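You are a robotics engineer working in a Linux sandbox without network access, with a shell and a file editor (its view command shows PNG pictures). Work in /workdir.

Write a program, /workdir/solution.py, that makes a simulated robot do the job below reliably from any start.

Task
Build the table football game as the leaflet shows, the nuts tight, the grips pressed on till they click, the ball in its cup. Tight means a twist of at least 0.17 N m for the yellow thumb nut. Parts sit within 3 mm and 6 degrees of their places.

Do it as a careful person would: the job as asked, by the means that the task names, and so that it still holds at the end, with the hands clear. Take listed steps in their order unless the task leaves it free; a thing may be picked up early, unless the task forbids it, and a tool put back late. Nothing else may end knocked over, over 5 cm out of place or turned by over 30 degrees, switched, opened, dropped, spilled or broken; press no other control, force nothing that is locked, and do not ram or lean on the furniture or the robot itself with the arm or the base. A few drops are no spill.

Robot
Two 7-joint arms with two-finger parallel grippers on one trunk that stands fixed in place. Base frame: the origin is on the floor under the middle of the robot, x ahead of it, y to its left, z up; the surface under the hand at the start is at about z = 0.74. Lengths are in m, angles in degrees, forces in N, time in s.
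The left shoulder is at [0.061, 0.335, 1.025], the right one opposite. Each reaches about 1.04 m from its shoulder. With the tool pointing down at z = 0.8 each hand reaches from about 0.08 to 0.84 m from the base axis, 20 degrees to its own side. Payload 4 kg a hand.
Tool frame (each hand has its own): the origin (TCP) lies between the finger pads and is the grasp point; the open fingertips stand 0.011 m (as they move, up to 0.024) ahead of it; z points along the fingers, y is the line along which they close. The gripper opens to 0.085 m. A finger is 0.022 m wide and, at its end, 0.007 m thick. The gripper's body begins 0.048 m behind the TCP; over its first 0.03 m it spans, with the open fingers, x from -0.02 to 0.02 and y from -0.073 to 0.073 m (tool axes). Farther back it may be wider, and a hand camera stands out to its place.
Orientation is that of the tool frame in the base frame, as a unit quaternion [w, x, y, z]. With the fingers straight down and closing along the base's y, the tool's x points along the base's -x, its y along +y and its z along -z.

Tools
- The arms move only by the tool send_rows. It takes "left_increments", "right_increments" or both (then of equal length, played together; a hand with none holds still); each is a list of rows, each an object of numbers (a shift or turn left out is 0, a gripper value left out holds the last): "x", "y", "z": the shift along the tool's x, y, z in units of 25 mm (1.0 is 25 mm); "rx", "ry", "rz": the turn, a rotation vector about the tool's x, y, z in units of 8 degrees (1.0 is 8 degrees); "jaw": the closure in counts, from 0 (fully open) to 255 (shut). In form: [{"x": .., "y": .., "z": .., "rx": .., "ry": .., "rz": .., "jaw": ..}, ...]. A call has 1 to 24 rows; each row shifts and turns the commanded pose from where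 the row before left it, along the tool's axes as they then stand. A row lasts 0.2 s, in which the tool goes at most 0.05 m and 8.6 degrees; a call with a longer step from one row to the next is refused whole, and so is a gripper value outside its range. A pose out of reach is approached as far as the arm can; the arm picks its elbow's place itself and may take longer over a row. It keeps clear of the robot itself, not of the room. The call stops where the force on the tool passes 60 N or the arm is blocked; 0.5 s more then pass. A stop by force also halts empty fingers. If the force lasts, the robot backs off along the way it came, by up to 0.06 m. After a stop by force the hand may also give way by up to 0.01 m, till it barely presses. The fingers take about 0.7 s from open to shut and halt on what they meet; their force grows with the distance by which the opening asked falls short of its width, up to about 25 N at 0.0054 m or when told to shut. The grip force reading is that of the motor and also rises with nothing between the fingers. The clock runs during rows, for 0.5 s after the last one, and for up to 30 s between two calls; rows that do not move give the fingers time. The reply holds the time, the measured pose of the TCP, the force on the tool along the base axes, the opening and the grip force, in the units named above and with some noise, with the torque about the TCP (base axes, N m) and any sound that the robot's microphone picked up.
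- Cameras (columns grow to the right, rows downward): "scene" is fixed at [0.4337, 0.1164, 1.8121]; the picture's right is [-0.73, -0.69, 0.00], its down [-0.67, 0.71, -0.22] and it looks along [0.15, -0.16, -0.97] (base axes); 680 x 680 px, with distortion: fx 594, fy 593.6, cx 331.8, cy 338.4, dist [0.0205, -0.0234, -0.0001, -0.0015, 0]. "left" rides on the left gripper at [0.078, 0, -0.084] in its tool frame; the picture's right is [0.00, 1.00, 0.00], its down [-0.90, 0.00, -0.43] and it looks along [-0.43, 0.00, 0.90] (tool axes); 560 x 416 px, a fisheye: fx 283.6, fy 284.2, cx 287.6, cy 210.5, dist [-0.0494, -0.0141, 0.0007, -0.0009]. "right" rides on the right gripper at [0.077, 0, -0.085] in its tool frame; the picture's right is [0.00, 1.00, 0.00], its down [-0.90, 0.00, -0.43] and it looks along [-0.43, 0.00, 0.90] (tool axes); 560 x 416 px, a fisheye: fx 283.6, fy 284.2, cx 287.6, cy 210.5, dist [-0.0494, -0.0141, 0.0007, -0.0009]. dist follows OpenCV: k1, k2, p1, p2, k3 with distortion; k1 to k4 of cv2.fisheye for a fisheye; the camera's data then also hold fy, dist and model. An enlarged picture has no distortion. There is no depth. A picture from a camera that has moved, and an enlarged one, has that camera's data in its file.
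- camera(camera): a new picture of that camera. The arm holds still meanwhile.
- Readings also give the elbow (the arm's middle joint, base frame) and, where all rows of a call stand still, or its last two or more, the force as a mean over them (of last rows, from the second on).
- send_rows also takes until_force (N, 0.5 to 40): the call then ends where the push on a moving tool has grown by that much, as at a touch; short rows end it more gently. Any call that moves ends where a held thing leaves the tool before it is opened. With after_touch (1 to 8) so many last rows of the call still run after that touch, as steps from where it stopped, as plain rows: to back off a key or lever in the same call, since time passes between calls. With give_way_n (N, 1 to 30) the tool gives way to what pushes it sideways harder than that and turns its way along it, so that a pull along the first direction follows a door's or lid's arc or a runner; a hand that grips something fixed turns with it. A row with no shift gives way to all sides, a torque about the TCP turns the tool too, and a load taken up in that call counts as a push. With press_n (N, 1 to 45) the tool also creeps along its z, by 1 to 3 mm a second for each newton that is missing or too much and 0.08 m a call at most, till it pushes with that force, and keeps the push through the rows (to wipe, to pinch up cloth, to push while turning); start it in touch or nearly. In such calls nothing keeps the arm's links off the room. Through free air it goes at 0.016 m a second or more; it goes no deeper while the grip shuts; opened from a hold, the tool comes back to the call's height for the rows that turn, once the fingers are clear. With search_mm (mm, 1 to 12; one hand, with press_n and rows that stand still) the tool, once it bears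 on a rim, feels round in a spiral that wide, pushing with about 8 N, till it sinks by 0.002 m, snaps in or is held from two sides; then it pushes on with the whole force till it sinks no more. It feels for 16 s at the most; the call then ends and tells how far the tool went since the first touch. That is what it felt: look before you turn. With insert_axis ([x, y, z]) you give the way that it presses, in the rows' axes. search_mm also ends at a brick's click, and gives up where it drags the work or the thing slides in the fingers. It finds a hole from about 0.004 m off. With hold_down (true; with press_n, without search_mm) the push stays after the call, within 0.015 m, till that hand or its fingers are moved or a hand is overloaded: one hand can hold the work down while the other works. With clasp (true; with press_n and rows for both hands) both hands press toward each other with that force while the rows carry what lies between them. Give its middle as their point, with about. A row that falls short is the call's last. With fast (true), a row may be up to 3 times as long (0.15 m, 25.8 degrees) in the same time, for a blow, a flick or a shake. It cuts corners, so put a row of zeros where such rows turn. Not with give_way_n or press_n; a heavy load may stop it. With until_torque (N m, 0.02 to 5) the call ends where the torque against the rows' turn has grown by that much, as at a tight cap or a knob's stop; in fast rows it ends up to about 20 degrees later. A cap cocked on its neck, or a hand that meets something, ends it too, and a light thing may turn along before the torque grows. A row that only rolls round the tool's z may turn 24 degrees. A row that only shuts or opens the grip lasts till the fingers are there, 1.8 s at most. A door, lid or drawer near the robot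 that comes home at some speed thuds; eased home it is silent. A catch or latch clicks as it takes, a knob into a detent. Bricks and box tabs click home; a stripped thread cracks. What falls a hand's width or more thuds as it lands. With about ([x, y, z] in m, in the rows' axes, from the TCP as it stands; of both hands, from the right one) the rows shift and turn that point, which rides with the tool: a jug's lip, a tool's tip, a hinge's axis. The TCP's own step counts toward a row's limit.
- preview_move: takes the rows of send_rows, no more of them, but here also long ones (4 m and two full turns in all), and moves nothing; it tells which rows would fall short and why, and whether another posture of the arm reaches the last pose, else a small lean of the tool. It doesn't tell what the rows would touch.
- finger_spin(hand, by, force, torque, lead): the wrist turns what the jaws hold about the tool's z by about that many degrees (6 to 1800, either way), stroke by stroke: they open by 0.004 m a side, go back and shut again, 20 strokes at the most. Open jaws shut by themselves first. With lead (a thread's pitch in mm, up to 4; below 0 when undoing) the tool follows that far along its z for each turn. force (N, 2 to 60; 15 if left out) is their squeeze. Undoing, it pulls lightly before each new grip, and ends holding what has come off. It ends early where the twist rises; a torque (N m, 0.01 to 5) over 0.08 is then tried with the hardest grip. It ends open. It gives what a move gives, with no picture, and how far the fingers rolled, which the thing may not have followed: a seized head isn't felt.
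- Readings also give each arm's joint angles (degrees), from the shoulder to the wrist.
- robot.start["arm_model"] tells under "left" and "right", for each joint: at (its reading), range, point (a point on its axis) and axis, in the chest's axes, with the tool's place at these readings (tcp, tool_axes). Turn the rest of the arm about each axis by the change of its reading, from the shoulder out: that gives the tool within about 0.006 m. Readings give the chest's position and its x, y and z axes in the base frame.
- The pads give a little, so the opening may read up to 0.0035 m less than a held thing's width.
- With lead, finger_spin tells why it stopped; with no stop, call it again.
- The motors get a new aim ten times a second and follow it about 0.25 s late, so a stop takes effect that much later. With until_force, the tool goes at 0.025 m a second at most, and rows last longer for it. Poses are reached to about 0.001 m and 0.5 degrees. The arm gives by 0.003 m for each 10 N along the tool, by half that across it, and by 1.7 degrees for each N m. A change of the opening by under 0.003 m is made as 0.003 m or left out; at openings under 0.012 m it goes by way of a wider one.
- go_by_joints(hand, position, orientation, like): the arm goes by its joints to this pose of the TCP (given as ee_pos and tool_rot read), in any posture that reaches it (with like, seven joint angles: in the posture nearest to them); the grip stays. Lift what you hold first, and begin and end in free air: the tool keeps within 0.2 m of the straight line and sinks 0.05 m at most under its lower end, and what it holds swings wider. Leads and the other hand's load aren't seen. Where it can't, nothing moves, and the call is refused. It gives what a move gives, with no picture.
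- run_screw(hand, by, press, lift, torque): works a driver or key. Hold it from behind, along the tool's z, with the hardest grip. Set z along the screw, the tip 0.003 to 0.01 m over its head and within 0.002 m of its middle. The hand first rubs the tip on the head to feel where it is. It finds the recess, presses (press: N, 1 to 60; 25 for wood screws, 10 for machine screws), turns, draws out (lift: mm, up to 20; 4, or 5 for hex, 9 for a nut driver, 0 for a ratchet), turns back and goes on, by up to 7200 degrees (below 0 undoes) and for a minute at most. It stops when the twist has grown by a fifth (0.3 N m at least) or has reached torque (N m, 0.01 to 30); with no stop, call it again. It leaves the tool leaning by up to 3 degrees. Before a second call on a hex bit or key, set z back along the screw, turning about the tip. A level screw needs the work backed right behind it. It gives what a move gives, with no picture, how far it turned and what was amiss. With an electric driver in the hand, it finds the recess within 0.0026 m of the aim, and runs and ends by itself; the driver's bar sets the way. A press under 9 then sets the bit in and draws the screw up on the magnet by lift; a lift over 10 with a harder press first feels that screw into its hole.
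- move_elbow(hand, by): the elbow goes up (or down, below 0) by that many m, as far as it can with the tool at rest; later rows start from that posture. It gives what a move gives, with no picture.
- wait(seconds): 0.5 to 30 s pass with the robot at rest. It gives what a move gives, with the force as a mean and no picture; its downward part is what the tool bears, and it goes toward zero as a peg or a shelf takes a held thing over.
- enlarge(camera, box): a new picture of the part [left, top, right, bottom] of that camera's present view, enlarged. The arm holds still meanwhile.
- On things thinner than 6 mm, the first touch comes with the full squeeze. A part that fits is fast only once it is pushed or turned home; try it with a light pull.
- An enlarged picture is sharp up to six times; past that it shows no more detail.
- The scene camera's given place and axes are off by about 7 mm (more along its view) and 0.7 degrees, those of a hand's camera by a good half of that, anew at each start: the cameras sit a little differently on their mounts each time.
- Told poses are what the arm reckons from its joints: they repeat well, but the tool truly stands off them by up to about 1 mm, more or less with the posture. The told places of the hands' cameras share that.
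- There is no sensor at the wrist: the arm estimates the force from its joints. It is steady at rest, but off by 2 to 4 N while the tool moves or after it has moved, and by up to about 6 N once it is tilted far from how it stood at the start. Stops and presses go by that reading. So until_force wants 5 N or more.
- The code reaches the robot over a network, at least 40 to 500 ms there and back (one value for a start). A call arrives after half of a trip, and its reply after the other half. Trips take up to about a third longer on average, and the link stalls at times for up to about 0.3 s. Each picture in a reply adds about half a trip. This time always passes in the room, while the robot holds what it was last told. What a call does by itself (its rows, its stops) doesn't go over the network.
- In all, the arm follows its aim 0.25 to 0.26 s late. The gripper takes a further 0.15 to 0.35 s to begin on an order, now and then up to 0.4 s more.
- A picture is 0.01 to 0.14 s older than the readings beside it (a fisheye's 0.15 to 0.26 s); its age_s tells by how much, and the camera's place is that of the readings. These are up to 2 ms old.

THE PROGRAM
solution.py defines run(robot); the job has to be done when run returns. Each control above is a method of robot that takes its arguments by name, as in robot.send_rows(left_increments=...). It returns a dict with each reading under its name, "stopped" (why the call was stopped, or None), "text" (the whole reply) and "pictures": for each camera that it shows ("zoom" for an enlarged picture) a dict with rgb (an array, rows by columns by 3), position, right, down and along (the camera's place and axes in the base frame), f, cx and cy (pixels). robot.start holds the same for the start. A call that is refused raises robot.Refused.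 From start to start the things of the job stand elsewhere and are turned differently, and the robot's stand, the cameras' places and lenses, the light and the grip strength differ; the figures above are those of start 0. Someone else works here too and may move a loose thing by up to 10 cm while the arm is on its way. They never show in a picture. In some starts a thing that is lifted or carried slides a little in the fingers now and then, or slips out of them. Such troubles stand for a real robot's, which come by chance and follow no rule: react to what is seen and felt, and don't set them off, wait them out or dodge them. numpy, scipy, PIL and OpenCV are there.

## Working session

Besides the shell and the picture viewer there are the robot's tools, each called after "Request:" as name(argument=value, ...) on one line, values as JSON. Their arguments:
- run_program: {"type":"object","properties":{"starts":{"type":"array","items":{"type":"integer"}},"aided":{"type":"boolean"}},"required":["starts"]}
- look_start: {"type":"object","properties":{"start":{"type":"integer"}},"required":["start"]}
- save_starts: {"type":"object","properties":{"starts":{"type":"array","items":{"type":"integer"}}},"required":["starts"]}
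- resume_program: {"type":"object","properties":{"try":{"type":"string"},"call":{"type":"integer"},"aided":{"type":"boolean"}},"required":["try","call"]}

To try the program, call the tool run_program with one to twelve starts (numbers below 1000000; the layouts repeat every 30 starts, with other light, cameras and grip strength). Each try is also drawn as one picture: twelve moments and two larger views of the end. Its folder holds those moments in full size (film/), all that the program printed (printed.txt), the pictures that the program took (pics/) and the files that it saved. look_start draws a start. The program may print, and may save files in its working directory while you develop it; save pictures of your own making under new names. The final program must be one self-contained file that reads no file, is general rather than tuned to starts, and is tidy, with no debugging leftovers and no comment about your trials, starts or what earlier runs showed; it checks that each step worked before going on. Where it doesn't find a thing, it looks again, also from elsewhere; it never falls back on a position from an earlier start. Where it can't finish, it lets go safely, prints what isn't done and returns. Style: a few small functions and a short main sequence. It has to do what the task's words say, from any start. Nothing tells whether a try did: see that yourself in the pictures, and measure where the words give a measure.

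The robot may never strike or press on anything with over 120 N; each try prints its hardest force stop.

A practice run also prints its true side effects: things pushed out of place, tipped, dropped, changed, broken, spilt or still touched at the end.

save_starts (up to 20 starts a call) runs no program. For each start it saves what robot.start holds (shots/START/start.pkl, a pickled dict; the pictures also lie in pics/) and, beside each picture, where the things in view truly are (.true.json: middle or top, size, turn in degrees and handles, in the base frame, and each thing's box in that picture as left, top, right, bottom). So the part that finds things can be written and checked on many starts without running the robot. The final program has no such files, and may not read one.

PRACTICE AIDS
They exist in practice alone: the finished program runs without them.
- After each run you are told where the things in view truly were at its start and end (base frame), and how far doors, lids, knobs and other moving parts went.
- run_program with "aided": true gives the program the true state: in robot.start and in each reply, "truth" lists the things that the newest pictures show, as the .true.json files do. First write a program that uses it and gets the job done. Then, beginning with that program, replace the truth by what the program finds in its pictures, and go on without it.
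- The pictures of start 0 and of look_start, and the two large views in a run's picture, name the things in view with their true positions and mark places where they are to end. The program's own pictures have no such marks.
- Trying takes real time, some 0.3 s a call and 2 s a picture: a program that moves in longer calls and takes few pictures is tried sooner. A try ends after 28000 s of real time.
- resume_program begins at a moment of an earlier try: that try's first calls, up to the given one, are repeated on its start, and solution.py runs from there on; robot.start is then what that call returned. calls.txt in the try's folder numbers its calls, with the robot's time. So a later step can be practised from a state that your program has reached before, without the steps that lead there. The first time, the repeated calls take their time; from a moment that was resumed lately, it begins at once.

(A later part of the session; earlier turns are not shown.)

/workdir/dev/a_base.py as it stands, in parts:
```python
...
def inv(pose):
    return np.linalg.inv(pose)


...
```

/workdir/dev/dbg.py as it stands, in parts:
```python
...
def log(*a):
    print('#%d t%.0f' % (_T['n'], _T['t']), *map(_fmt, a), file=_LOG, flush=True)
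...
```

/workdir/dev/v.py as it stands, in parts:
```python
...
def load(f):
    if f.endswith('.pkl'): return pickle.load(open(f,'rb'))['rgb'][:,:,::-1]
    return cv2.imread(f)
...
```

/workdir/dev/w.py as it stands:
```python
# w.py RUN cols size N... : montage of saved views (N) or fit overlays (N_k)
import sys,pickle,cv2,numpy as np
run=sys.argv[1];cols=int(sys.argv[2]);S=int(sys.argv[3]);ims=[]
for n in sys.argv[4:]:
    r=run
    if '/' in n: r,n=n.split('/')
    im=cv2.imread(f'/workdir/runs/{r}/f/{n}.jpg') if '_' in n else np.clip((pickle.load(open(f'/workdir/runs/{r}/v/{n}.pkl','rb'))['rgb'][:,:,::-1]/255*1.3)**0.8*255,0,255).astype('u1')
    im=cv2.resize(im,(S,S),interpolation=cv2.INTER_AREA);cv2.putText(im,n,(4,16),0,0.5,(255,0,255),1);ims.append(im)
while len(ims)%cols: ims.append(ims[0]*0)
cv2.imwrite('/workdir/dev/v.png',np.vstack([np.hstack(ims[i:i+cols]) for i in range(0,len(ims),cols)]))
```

```bash
cd /workdir/runs; c() { grep -E "^#($2) " 020_start$1/log.txt | cut -c1-${3:-200}; echo; }
c 33 "19[0-9]|25[0-9]|26[0-2]"; c 38 "7[5-9]|8[01]|10[2-8]|59[5-9]|60[01]" | grep -v locate; c 39 "9[5-9]|10[01]"; c 51 "8[0-6]|26[5-9]|27[0-3]"; c 53 "17[0-9]|18[01]|20[5-9]|21[01]" | grep -v locate; grep -h "blue goal" 020_start46/log.txt 020_start56/log.txt 020_start48/log.txt| cut -c1-150
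```

```text
#190 t384 calibrate right 0.8142 [535.0 -64.3 740.0 y-90.0 s0.2] [1.5 1.1 -4.0 y-0.4 s0.2]
#190 t384 STATE room
#190 t384 way red goal 2.559 [12.0 0.0 48.6 y0.0] [-157.5 0.0 12.0 y180.0]
#195 t392 inspect red goal 0.3234 [566.1 -438.9 740.0 y0.5] (0.002343,0.3502)
#197 t394 inspect red goal 0.3928 [566.0 -439.0 740.0 y0.3] (0.002267,0.1315)
#199 t398 blocked r [578.5 -438.6 805.8 y0.3 s0.1] off [0. 0. 0.] F [0.2 2.1 2.4] T [-0.26, 0.04, -0.17] o 0.0752 0.1 J [-21  46 -16  87  15  49   0] stopped in row 2 (right hand): the force on the to
#199 t398 TROUBLE no way down to the red goal
#254 t510 grasp blue goal 0.0611 61
#256 t511 hold blue goal 0.05935 0.08462 0.6178 [1.23 0.01 1.12] [ 0.01 -7.95 -0.01] TRUE [-7.11 -0.64 14.91] {'yaw': -133.0, 'tilt': 15}
#260 t516 cabinet 0.76 [534.9 -64.6 740.2 y-89.9 s0.2] [ 0.18 -0.11 -0.06]
#261 t516 hold blue goal 0.05315 0.1176 0.6485 [ 2.65 -0.09 -0.34] [ 0.   -9.48  0.  ] TRUE [-4.01 -0.4  15.37] {'yaw': -90.0, 'tilt': 15}
#262 t518 TROUBLE no way down with the blue goal (stopped in row 1 (right hand): the force on the tool changed by as much as was asked; the commanded pose now lies on the row's line, as far along as t

#79 t174 inspect thumb nut 0.09318 [501.5 -56.9 740.0 y29.2] (0.001022,3.392)
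#81 t175 inspect thumb nut 0.1619 [501.6 -56.6 740.0 y26.2] (0.0007406,0.4106)
#81 t175 TROUBLE the thumb nut isn't where it was
#106 t238 inspect thumb nut 0.09947 [501.5 -56.7 740.0 y29.1] (0.0009231,2.878)
#108 t240 inspect thumb nut 0.1861 [501.6 -56.5 740.0 y25.9] (0.0007247,0.3313)
#108 t240 TROUBLE the thumb nut isn't where it was
#596 t1581 inspect thumb nut 0.3634 [470.0 -406.1 740.0 y24.2] (8.54e-05,1.652)
#601 t1590 grasp thumb nut 0 24
#601 t1590 TROUBLE the fingers missed the thumb nut

#97 t229 inspect top rail 0.3952 [452.3 21.6 740.0 y87.9] (0.000776,0.02287)
#99 t231 inspect top rail 0.4689 [452.3 21.6 740.0 y88.0] (0.0008389,0.03783)
#101 t235 blocked l [449.9 -38.3 776.2 y-92.3 s0.1] off [0. 0. 0.] F [-1.5 -1.8  0. ] T [0.12, -0.28, -0.2] o 0.0272 0 J [ 28  52 -27  86  28  49  28] stopped in row 2 (left hand): the force on the to
#101 t235 TROUBLE no way down to the top rail

#82 t183 inspect top rail 0.3631 [455.5 134.6 740.0 y88.2] (0.001542,0.1332)
#84 t185 inspect top rail 0.4269 [455.6 134.6 740.0 y88.3] (0.001416,0.2112)
#86 t189 blocked l [453.5 73.8 775.8 y-91.8 s0.4] off [0. 0. 0.] F [ 0.2 -2.4  0.6] T [0.36, 0.24, -0.01] o 0.0277 0.2 J [ 12  48 -34 100  36  44  28] stopped in row 2 (left hand): the force on the to
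#86 t189 TROUBLE no way down to the top rail
#266 t548 seated red goal 0.8629 0.607 0.8854 0.8509 [-1.74 -0.31 -0.6 ] [ 0.26  2.35 -0.1 ]
#266 t548 STATE 0
#266 t548 way blue goal 2.559 [12.0 0.0 48.6 y0.0] [157.5 0.0 12.0 y0.0]
#271 t555 inspect blue goal 0.07036 [698.7 -340.4 740.0 y-1.9] (0.0003999,1.386)
#273 t557 inspect blue goal 0.07333 [698.6 -340.3 740.0 y-2.1] (0.0004665,1.177)
#273 t557 TROUBLE the blue goal isn't where it was

#171 t361 seated red goal 0.878 0.02456 0.8753 0.6572 [-10.73   1.51  -1.23] [-0.04  0.73 -1.96]
#171 t361 STATE 0
#176 t368 inspect blue goal 0.622 [849.1 24.1 740.0 y21.1] (0.0003186,0.4816)
#181 t376 grasp blue goal 0.0739 61
#181 t376 TROUBLE the fingers missed the blue goal
#206 t435 inspect blue goal 0.623 [849.5 23.9 740.0 y21.2] (0.0005602,0.1853)
#211 t446 grasp blue goal 0.0739 61
#211 t446 TROUBLE the fingers missed the blue goal

#45 t99 locate blue goal 0.1517 [865.3 -236.8 740.0 y44.3]
#206 t472 relocate blue goal 1.083 [8.7 0.0 47.7 y-0.0 s30.0] [712.0 -414.0 740.0 y44.3]
#211 t487 inspect blue goal 0.1516 [863.8 -236.6 740.0 y38.7] (0.001562,5.608)
#213 t489 inspect blue goal 0.1284 [863.8 -236.6 740.0 y38.7] (0.00153,5.569)
#213 t489 TROUBLE the blue goal isn't where it was
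#235 t529 locate blue goal 0.1688 [864.3 -236.4 740.0 y42.0]
#235 t529 relocate blue goal 1.073 [8.7 0.0 47.7 y-0.0 s30.0] [710.0 -414.0 740.0 y42.0]
#238 t557 inspect blue goal 0.1507 [863.7 -236.5 740.0 y38.7] (0.0006321,3.26)
#240 t559 inspect blue goal 0.1379 [863.7 -236.5 740.0 y38.7] (0.000647,3.258)
#240 t559 TROUBLE the blue goal isn't where it was
#262 t599 locate blue goal 0.1549 [865.9 -237.7 740.0 y47.0]
#262 t599 relocate blue goal 1.096 [8.7 0.0 47.7 y-0.0 s30.0] [710.0 -412.0 740.0 y47.0]
#265 t631 inspect blue goal 0.1491 [863.7 -236.8 740.0 y38.7] (0.002345,8.277)
#267 t633 inspect blue goal 0.1143 [863.7 -236.7 740.0 y38.7] (0.002387,8.296)
#267 t633 TROUBLE the blue goal isn't where it was
#291 t676 locate blue goal 0.1486 [865.1 -236.6 740.0 y43.7]
#45 t89 locate blue goal 0.1396 [781.0 -280.6 740.0 y160.7]
#64 t148 locate blue goal 0.1415 [764.7 -291.0 740.0 y-173.0]
#238 t509 locate blue goal 0.1402 [780.7 -280.1 740.0 y160.5]
#260 t567 locate blue goal 0.1466 [780.6 -279.9 740.0 y159.9]
#286 t626 locate blue goal 0.1402 [764.3 -290.9 740.0 y-173.5]
#308 t677 locate blue goal 0.1337 [764.2 -290.8 740.0 y-173.5]
#334 t739 locate blue goal 0.1369 [764.4 -290.8 740.0 y-172.8]
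#45 t91 locate blue goal 0.8081 [671.6 -472.9 740.0 y137.6]
#190 t406 way blue goal 2.075 [12.0 -0.0 48.6 y180.0] [157.5 0.0 12.0 y0.0]
#193 t413 inspect blue goal 0.5318 [671.2 -473.3 740.0 y137.6] (0.0004907,0.01515)
#198 t422 grasp blue goal 0.0607 61
#200 t423 hold blue goal 0.6971 0.9739 0.855 [-0.22  0.27  0.92] [-0.05 -0.14  0.03] TRUE [-3.59 -0.25 -0.06] {'yaw': 138.0, 'tilt': 0}
#223 t462 locate blue goal 0.03687 [625.1 -323.4 740.0 y-52.8]
#247 t521 locate blue goal 0.03752 [625.2 -323.3 740.0 y-52.5]
#271 t583 locate blue goal 0.01851 [475.7 -293.0 740.0 y178.8]
```

```bash
cd /workdir/runs; grep -A14 "^#130 t287 \[380" 020_start36/log.txt | cut -c1-300 | tail -13; grep -E "^#(12[89]|130) " 020_start36/log.txt | head -0; sed -n 127,131p 020_start36/calls.txt; echo; grep -E "^#1(5[5-9]|6[0-9]|7[01]) " 020_start53/log.txt | cut -c1-260; grep -E "^#2(0[0-9]|1[0-9]|2[0-9]) " 020_start51/log.txt | grep -i "blue goal\|set down" | cut -c1-200;  grep -m3 "locate.*blue goal" 020_start51/log.txt; grep -h KEYS 020_start31/log.txt; grep -h "rolled [0-9]" 020_*/log.txt | awk '{printf $4" "}'; grep -h SOUND 020_*/log.txt | cut -d' ' -f4- | sort | uniq -c
```

```text
left_elbow: [0.1231, 0.4059, 1.4341]
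right_ee_pos: [0.759, -0.2437, 0.9291]
right_tool_rot: [0.002, 0.959, -0.282, 0.003]
right_force: [1.1, 0.1, 0.8]
right_mean force: [1.12, 0.02, 0.85]
right_torque: [-0.04, 0.16, -0.05]
right_opening: 0.0323
right_grasp_force: 0.0
right_joint angles: [6.5, 72.1, -23.7, 3.6, 23.6, 104.4, -40.7]
right_elbow: [0.4581, -0.2901, 1.1569]
right joints allow a turn about the tool's z of: [130.0, -210.0]
chest position: [0.0001, 0.0, 1.025]
chest axes: [[1.0, 0.0, 0.0], [0.0, 1.0, 0.0], [0.0, 0.0, 1.0]]
127 279.8 s send_rows
128 281.2 s send_rows
129 285.1 s send_rows
130 287.4 s send_rows
131 288.7 s send_rows

#155 t326 grasp red goal 0.0609 61
#157 t327 hold red goal 0.6386 0.9694 0.7917 [-0.86 -0.04  1.  ] [ 0.02 -0.89 -0.02] TRUE [-0.2   0.98 -0.29] {'yaw': -95.0, 'tilt': 0}
#162 t337 cabinet 0.8273 [529.0 -63.1 740.2 y-89.2 s0.1] [ 0.05 -0.46  0.15]
#163 t337 hold red goal 0.3293 0.9982 0.8062 [-1.28  0.   -0.31] [ 0.01  0.36 -0.02] TRUE [-0.28  0.29 -0.64] {'yaw': 91.0, 'tilt': 1}
#167 t343 down r [526.8 108.9 852.0 y91.0 s0.3] off [0. 0. 0.] F [-1.3 -0.5  1.6] T [-0.21, -0.22, 0.29] o 0.0609 33.8 J [ 25  64 -53  54  47  80  25] stopped in row 7 (right hand): the force on the tool changed by as much as was asked; the commanded pose now 
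#167 t343 short by [ 0.14  0.08 50.31]
#168 t358 search r [525.7 98.6 800.4 y88.1 s0.8] off [0. 0. 0.] F [5.2 0.9 1.4] T [0.56, 0.04, 0.41] o 0.0611 33.7 J [ 24  66 -49  60  46  71  21] None the right tool went since the first touch: [-0.0023, -0.0098, -0.0003]
#168 t358 short by [ -0.96 -10.22  -1.29]
#171 t361 seated red goal 0.878 0.02456 0.8753 0.6572 [-10.73   1.51  -1.23] [-0.04  0.73 -1.96]
#171 t361 STATE 0
#171 t361 relocate blue goal 1.007 [8.7 0.0 47.7 y-0.0 s30.0] [714.0 -406.0 740.0 y20.6]
#45 t86 locate blue goal 0.8577 [687.8 -336.2 740.0 y-81.1]
#107 t220 locate blue goal 0.1579 [699.1 -340.2 740.0 y-3.3]
#295 t590 locate blue goal 0.8513 [687.6 -336.3 740.0 y-81.3]
#404 t790 KEYS ['stopped', 'text', 'time_s', 'chest position', 'chest axes', 'fingers rolled', 'strokes', 'truth', 'pictures']
2169 2170 2176 2186 2169 2179 2176 2185 2169 2170 2176 2186 2150 2176 2169 2169 2194 2170 2176 2186 2167 2175 2170 2169 2204 2176 2170 2195 2194 2170 2176 2160      32 heard: snap
      1 heard: thud
```

```bash
cd /workdir/dev; python3 w.py 020_start46 4 380 211 020_start51/271 020_start51/273 020_start38/79 020_start33/256_0 020_start53/176 020_start53/171_0 020_start53/424
```

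```text
(no output)
```

View /workdir/dev/v.png

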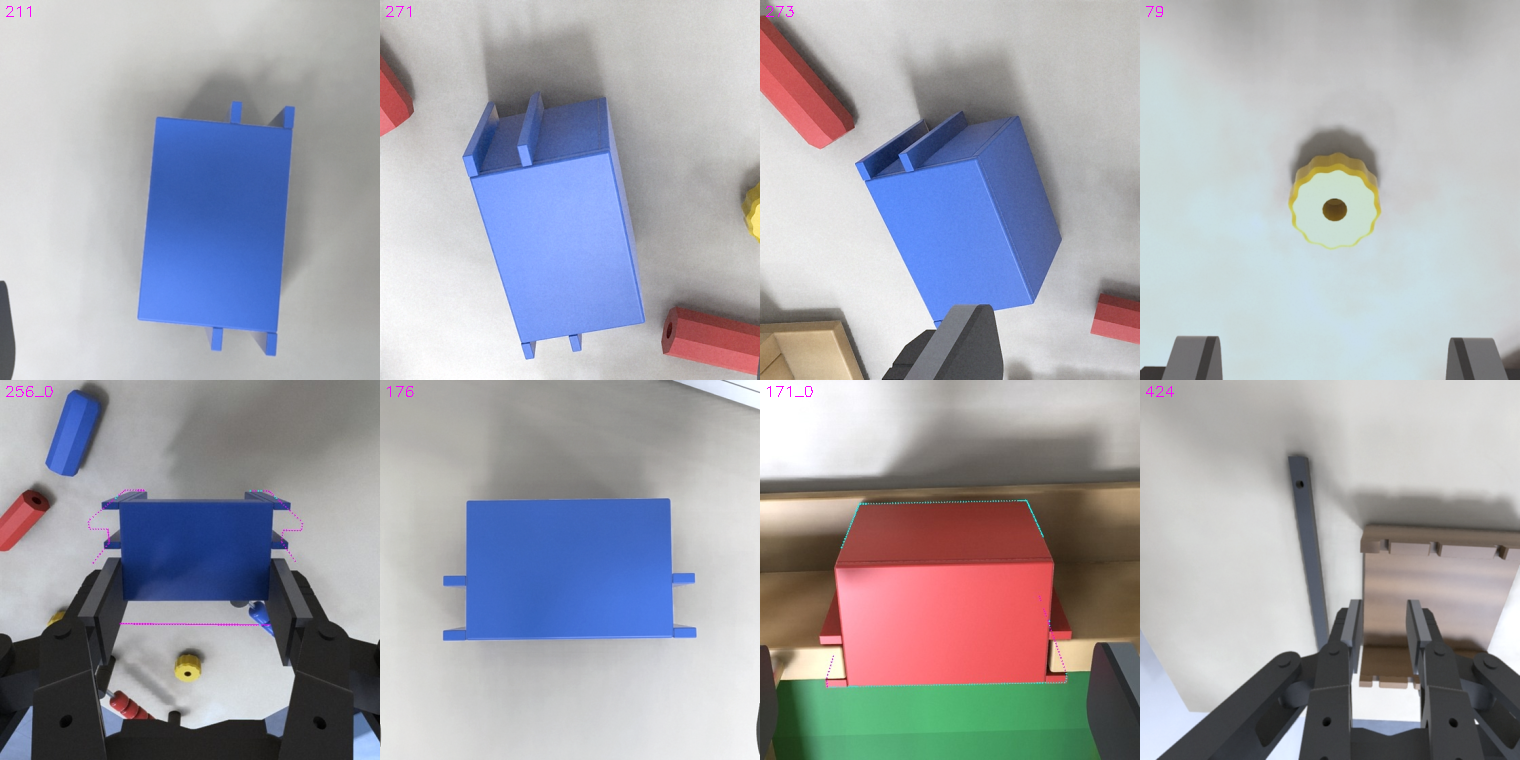

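```bash
cd /workdir/runs; cat > ../dev/st.py <<'E'
import sys,glob,re,collections,numpy as np
D=collections.defaultdict(list)
kinds='goal rod rail nut grip bar ball cabinet rack'.split()
for pat in sys.argv[1].split(','):
  for f in sorted(glob.glob('/workdir/runs/%s_*/log.txt'%pat)):
    last=None
    for l in open(f):
        w=l.split()
        if len(w)<4 or w[0][0]!='#': continue
        k=next((k for k in w[2:7] if k in kinds),None)
        if w[2]=='way' : last=k
        nums=[float(x) for x in re.findall(r'(?<![\w#.])-?\d+\.?\d*(?:e-?\d+)?',' '.join(w[3:]).split('TRUE')[0])]
        if w[2] in('locate','inspect'): D[w[2],k,'q'].append(nums[0])
        if w[2]=='hold': [D['hold',k,n].append(v) for n,v in zip(('before','after','like','dx','dy','dz','rx','ry'),nums) if n not in('rx','dy')]
        if w[2]=='seated': [D['seated',k,n].append(v) for n,v in zip(('share','nominal','fit','like','dx','dy','dz'),nums) if n in ('fit','like','dx','dz')]
        if w[2]=='short': D['short',last,'z'].append(nums[2])
        if w[2]=='cabinet': D['cabinet','','share'].append(nums[0]);D['cabinet','','move'].append(np.hypot(*nums[-3:-1]))
        if w[2]=='out': D['out','','x'].append(nums[0])
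for k in sorted(D,key=str):
    if len(sys.argv)>2 and k[0] not in sys.argv[2:]: continue
    v=np.array(D[k]);print(*k,len(v),' '.join('%.2f'%x for x in np.percentile(v,[0,5,25,50,75,95,100])))
E
python3 ../dev/st.py 020; python3 - <<'E'
import sys,pickle,glob,numpy as np
sys.path.insert(0,'/workdir/dev')
exec(open('/workdir/dev/a_base.py').read())
R=[]
for f in sorted(glob.glob('/workdir/runs/020_start31/v/*.pkl'),key=lambda f:int(f.split('/')[-1][:-4])):
    d=pickle.load(open(f,'rb'))
    if d['side']=='right' and int(f.split('/')[-1][:-4])>200: R.append((inv(d['tool'])@d['pose'])[:3,3]*1000)
R=np.array(R);print(len(R),np.percentile(np.abs(R-np.median(R,0)),[50,90,100],axis=0).round(2))
E
```

```text
cabinet  move 169 0.01 0.08 0.23 0.46 0.80 1.73 9.34
cabinet  share 169 0.57 0.66 0.74 0.79 0.85 0.89 0.92
hold ball after 14 0.02 0.03 0.06 0.20 0.43 0.50 0.50
hold ball before 14 0.02 0.02 0.05 0.15 0.31 0.46 0.48
hold ball dx 14 -1.05 -0.47 0.00 0.00 0.10 2.85 7.29
hold ball dz 14 -1.44 -0.99 0.00 0.00 0.09 0.19 0.21
hold ball like 14 -0.21 -0.20 -0.13 0.16 0.18 0.22 0.23
hold ball ry 14 -0.34 -0.28 0.00 0.00 1.70 2.49 2.58
hold bar after 53 0.51 0.61 0.78 0.89 0.93 0.94 0.95
hold bar before 53 0.33 0.37 0.49 0.67 0.79 0.89 0.93
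hold bar dx 53 -1.40 -1.03 -0.21 0.01 0.33 0.70 0.84
hold bar dz 53 -0.64 -0.26 -0.03 0.17 0.41 0.81 1.10
hold bar like 53 0.30 0.32 0.50 0.69 0.74 0.79 0.83
hold bar ry 53 -1.19 -0.96 -0.54 -0.24 -0.01 0.22 0.47
hold goal after 53 0.08 0.79 0.90 0.95 0.97 1.00 1.00
hold goal before 53 0.05 0.16 0.48 0.68 0.77 0.89 0.93
hold goal dx 53 -1.98 -1.48 -0.81 -0.28 -0.02 0.95 2.65
hold goal dz 53 -0.80 -0.53 0.13 0.69 1.00 1.39 1.95
hold goal like 53 0.56 0.61 0.75 0.81 0.87 0.92 0.97
hold goal ry 53 -9.48 -4.19 -1.27 0.00 0.40 0.72 2.84
hold grip after 83 0.82 0.88 0.96 1.00 1.00 1.00 1.00
hold grip before 83 0.32 0.45 0.68 0.83 0.92 0.98 1.00
hold grip dx 83 -1.28 -0.43 -0.10 0.22 0.47 1.17 1.69
hold grip dz 83 -1.58 -1.29 -0.67 -0.42 -0.22 0.19 0.44
hold grip like 83 0.66 0.70 0.74 0.79 0.84 0.91 0.92
hold grip ry 83 -2.09 -1.22 -0.38 -0.04 0.20 0.47 0.70
hold nut after 84 0.71 0.79 0.88 0.90 0.92 0.94 0.95
hold nut before 84 0.07 0.52 0.67 0.75 0.84 0.92 0.93
hold nut dx 84 -1.54 -0.86 -0.36 -0.06 0.32 0.67 1.07
hold nut dz 84 -3.67 -1.05 -0.55 -0.26 0.03 0.51 0.63
hold nut like 84 0.37 0.46 0.53 0.59 0.65 0.72 0.76
hold nut ry 84 -3.85 -1.46 -0.40 0.29 0.86 1.57 2.61
hold rail after 55 0.47 0.51 0.79 0.99 1.00 1.00 1.00
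hold rail before 55 0.22 0.30 0.47 0.68 0.84 0.98 0.99
hold rail dx 55 -2.76 -2.15 -0.58 0.00 0.12 0.77 1.36
hold rail dz 55 -0.39 -0.14 0.15 0.49 0.86 1.58 1.83
hold rail like 55 0.04 0.12 0.42 0.70 0.74 0.80 0.81
hold rail ry 55 -2.16 -1.01 -0.28 0.18 0.40 0.90 1.72
hold rod after 64 0.46 0.57 0.64 0.71 0.76 0.85 0.90
hold rod before 64 0.10 0.35 0.51 0.59 0.67 0.77 0.90
hold rod dx 64 -0.84 -0.45 -0.12 0.28 0.44 0.97 1.32
hold rod dz 64 -0.50 -0.41 -0.22 -0.11 -0.01 0.33 0.71
hold rod like 64 0.23 0.30 0.47 0.57 0.66 0.71 0.73
hold rod ry 64 -2.81 -1.57 -0.64 -0.26 0.26 1.54 2.66
inspect ball q 7 0.73 0.76 0.87 0.94 0.95 0.97 0.97
inspect bar q 37 0.65 0.66 0.69 0.71 0.74 0.77 0.80
inspect goal q 49 0.07 0.12 0.37 0.50 0.57 0.63 0.68
inspect grip q 58 0.76 0.78 0.81 0.84 0.86 0.88 0.89
inspect nut q 101 0.09 0.16 0.30 0.35 0.40 0.45 0.50
inspect rail q 68 0.18 0.26 0.36 0.42 0.44 0.49 0.51
inspect rod q 32 0.49 0.52 0.57 0.61 0.67 0.72 0.77
locate bar q 70 0.36 0.51 0.57 0.64 0.70 0.72 0.75
locate cabinet q 23 0.26 0.28 0.35 0.46 0.53 0.58 0.59
locate goal q 53 0.02 0.09 0.15 0.72 0.79 0.85 0.86
locate grip q 140 0.65 0.71 0.76 0.79 0.82 0.85 0.88
locate nut q 137 0.43 0.53 0.60 0.69 0.74 0.76 0.78
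locate rack q 12 0.47 0.49 0.52 0.54 0.55 0.58 0.59
locate rail q 68 0.33 0.35 0.40 0.46 0.50 0.53 0.56
out  x 34 -0.01 0.30 0.73 1.25 1.40 9.06 18.26
seated ball dx 7 -2.40 -2.32 -2.11 -2.04 -0.72 0.32 0.37
seated ball dz 7 0.05 0.06 0.10 0.13 0.64 1.45 1.60
seated ball fit 7 0.17 0.20 0.25 0.28 0.54 0.88 0.92
seated ball like 7 0.98 0.98 0.99 0.99 1.00 1.00 1.00
seated bar dx 16 -0.65 -0.60 -0.17 0.24 0.45 0.74 0.88
seated bar dz 16 -0.35 -0.27 -0.15 -0.04 0.01 0.33 0.50
seated bar fit 16 0.69 0.69 0.73 0.81 0.88 0.90 0.92
seated bar like 16 0.26 0.26 0.40 0.48 0.57 0.62 0.69
seated goal dx 19 -10.73 -9.01 -1.48 -0.89 0.20 0.46 0.59
seated goal dz 19 -1.74 -1.66 -1.27 -1.16 -0.99 -0.35 -0.30
seated goal fit 19 0.82 0.84 0.87 0.88 0.97 0.99 0.99
seated goal like 19 0.66 0.67 0.82 0.91 0.93 0.94 0.95
seated grip dx 32 -1.92 -1.67 -1.15 -0.45 0.01 0.45 0.81
seated grip dz 32 -0.18 -0.07 0.24 0.51 0.92 1.84 2.38
seated grip fit 32 0.71 0.84 0.89 0.90 0.99 1.00 1.00
seated grip like 32 0.42 0.46 0.57 0.63 0.72 0.77 0.80
seated nut dx 32 -2.73 -1.63 -0.55 -0.19 0.22 0.73 0.92
seated nut dz 32 0.23 0.30 0.41 0.57 0.71 1.02 1.07
seated nut fit 32 0.86 0.87 0.89 0.90 0.90 0.91 0.92
seated nut like 32 -0.14 -0.04 0.05 0.48 0.80 0.93 0.93
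seated rail dx 16 -1.35 -1.22 -0.59 -0.08 0.11 0.59 0.70
seated rail dz 16 -0.22 -0.18 -0.11 -0.04 0.04 0.11 0.17
seated rail fit 16 0.50 0.52 0.61 0.65 0.67 0.70 0.75
seated rail like 16 0.31 0.33 0.38 0.42 0.49 0.56 0.71
seated rod dx 32 -1.40 -1.04 -0.46 -0.01 0.27 0.78 0.94
seated rod dz 32 -0.16 -0.14 -0.06 0.05 0.17 0.23 0.37
seated rod fit 32 0.37 0.43 0.48 0.56 0.62 0.66 0.68
seated rod like 32 0.35 0.38 0.48 0.58 0.66 0.75 0.77
short ball z 7 -0.28 -0.25 -0.06 0.06 0.41 0.56 0.61
short bar z 18 -0.90 -0.83 -0.51 -0.18 0.32 13.18 14.23
short goal z 26 -1.43 -1.29 -1.12 -0.82 37.50 51.72 52.09
short nut z 38 4.38 5.31 6.05 6.32 6.83 11.95 12.23
short rail z 20 -2.18 -1.86 -1.57 -0.89 -0.18 23.15 23.80
short rod z 32 -1.27 -0.53 -0.14 0.08 0.31 0.75 0.86
86 [[0.15 0.21 0.09]
 [0.44 0.55 0.36]
 [0.85 1.06 0.5 ]]
```

```bash
cd /workdir; ls dev; wc -l dev/*.py; cat dev/build.sh
```

```text
[ctx3] grip slides on freely, force only in last 1.5mm, snap between 9 and 25 N; arms soft (0.55 mm/N) -> push both hands by position. search_mm tilts tool 9deg: avoid for grips. nut total roll ~2170deg. full run ~20 min real. log/show calls must stay on own lines (stripped mechanically).
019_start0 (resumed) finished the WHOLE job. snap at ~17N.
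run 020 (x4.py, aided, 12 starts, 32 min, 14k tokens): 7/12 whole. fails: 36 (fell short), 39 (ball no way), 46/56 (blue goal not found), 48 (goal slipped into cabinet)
a_base.py
b_vision.py
build.sh
c_models.py
d1.py
d10.py
d11.py
d2.py
d3.py
d4.py
d5.py
d6.py
d7.py
d8.py
d9.py
d_find.py
dbg.py
dims.py
e1.py
e2.py
e3.py
e4.py
e_shop.py
f_steps.py
lib0.py
m0.png
m1.png
mont.py
mountL23.pkl
mountR23.pkl
rect.py
st.py
v.png
v.py
w.py
x1.py
x2.py
x3.py
x4.py
  191 dev/a_base.py
  174 dev/b_vision.py
  151 dev/c_models.py
   24 dev/d1.py
    8 dev/d10.py
    9 dev/d11.py
   59 dev/d2.py
   35 dev/d3.py
   23 dev/d4.py
   25 dev/d5.py
   13 dev/d6.py
    5 dev/d7.py
   26 dev/d8.py
   15 dev/d9.py
   82 dev/d_find.py
   86 dev/dbg.py
   72 dev/dims.py
   13 dev/e1.py
   48 dev/e2.py
   29 dev/e3.py
   13 dev/e4.py
  333 dev/e_shop.py
  286 dev/f_steps.py
   52 dev/lib0.py
   15 dev/mont.py
   33 dev/rect.py
   21 dev/st.py
   11 dev/v.py
   10 dev/w.py
   11 dev/x1.py
    6 dev/x2.py
    8 dev/x3.py
   12 dev/x4.py
 1899 total
#!/bin/bash
cd /workdir/dev && cat a_base.py b_vision.py c_models.py d_find.py e_shop.py f_steps.py "$@" > ../solution.py && python3 -m py_compile ../solution.py
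```

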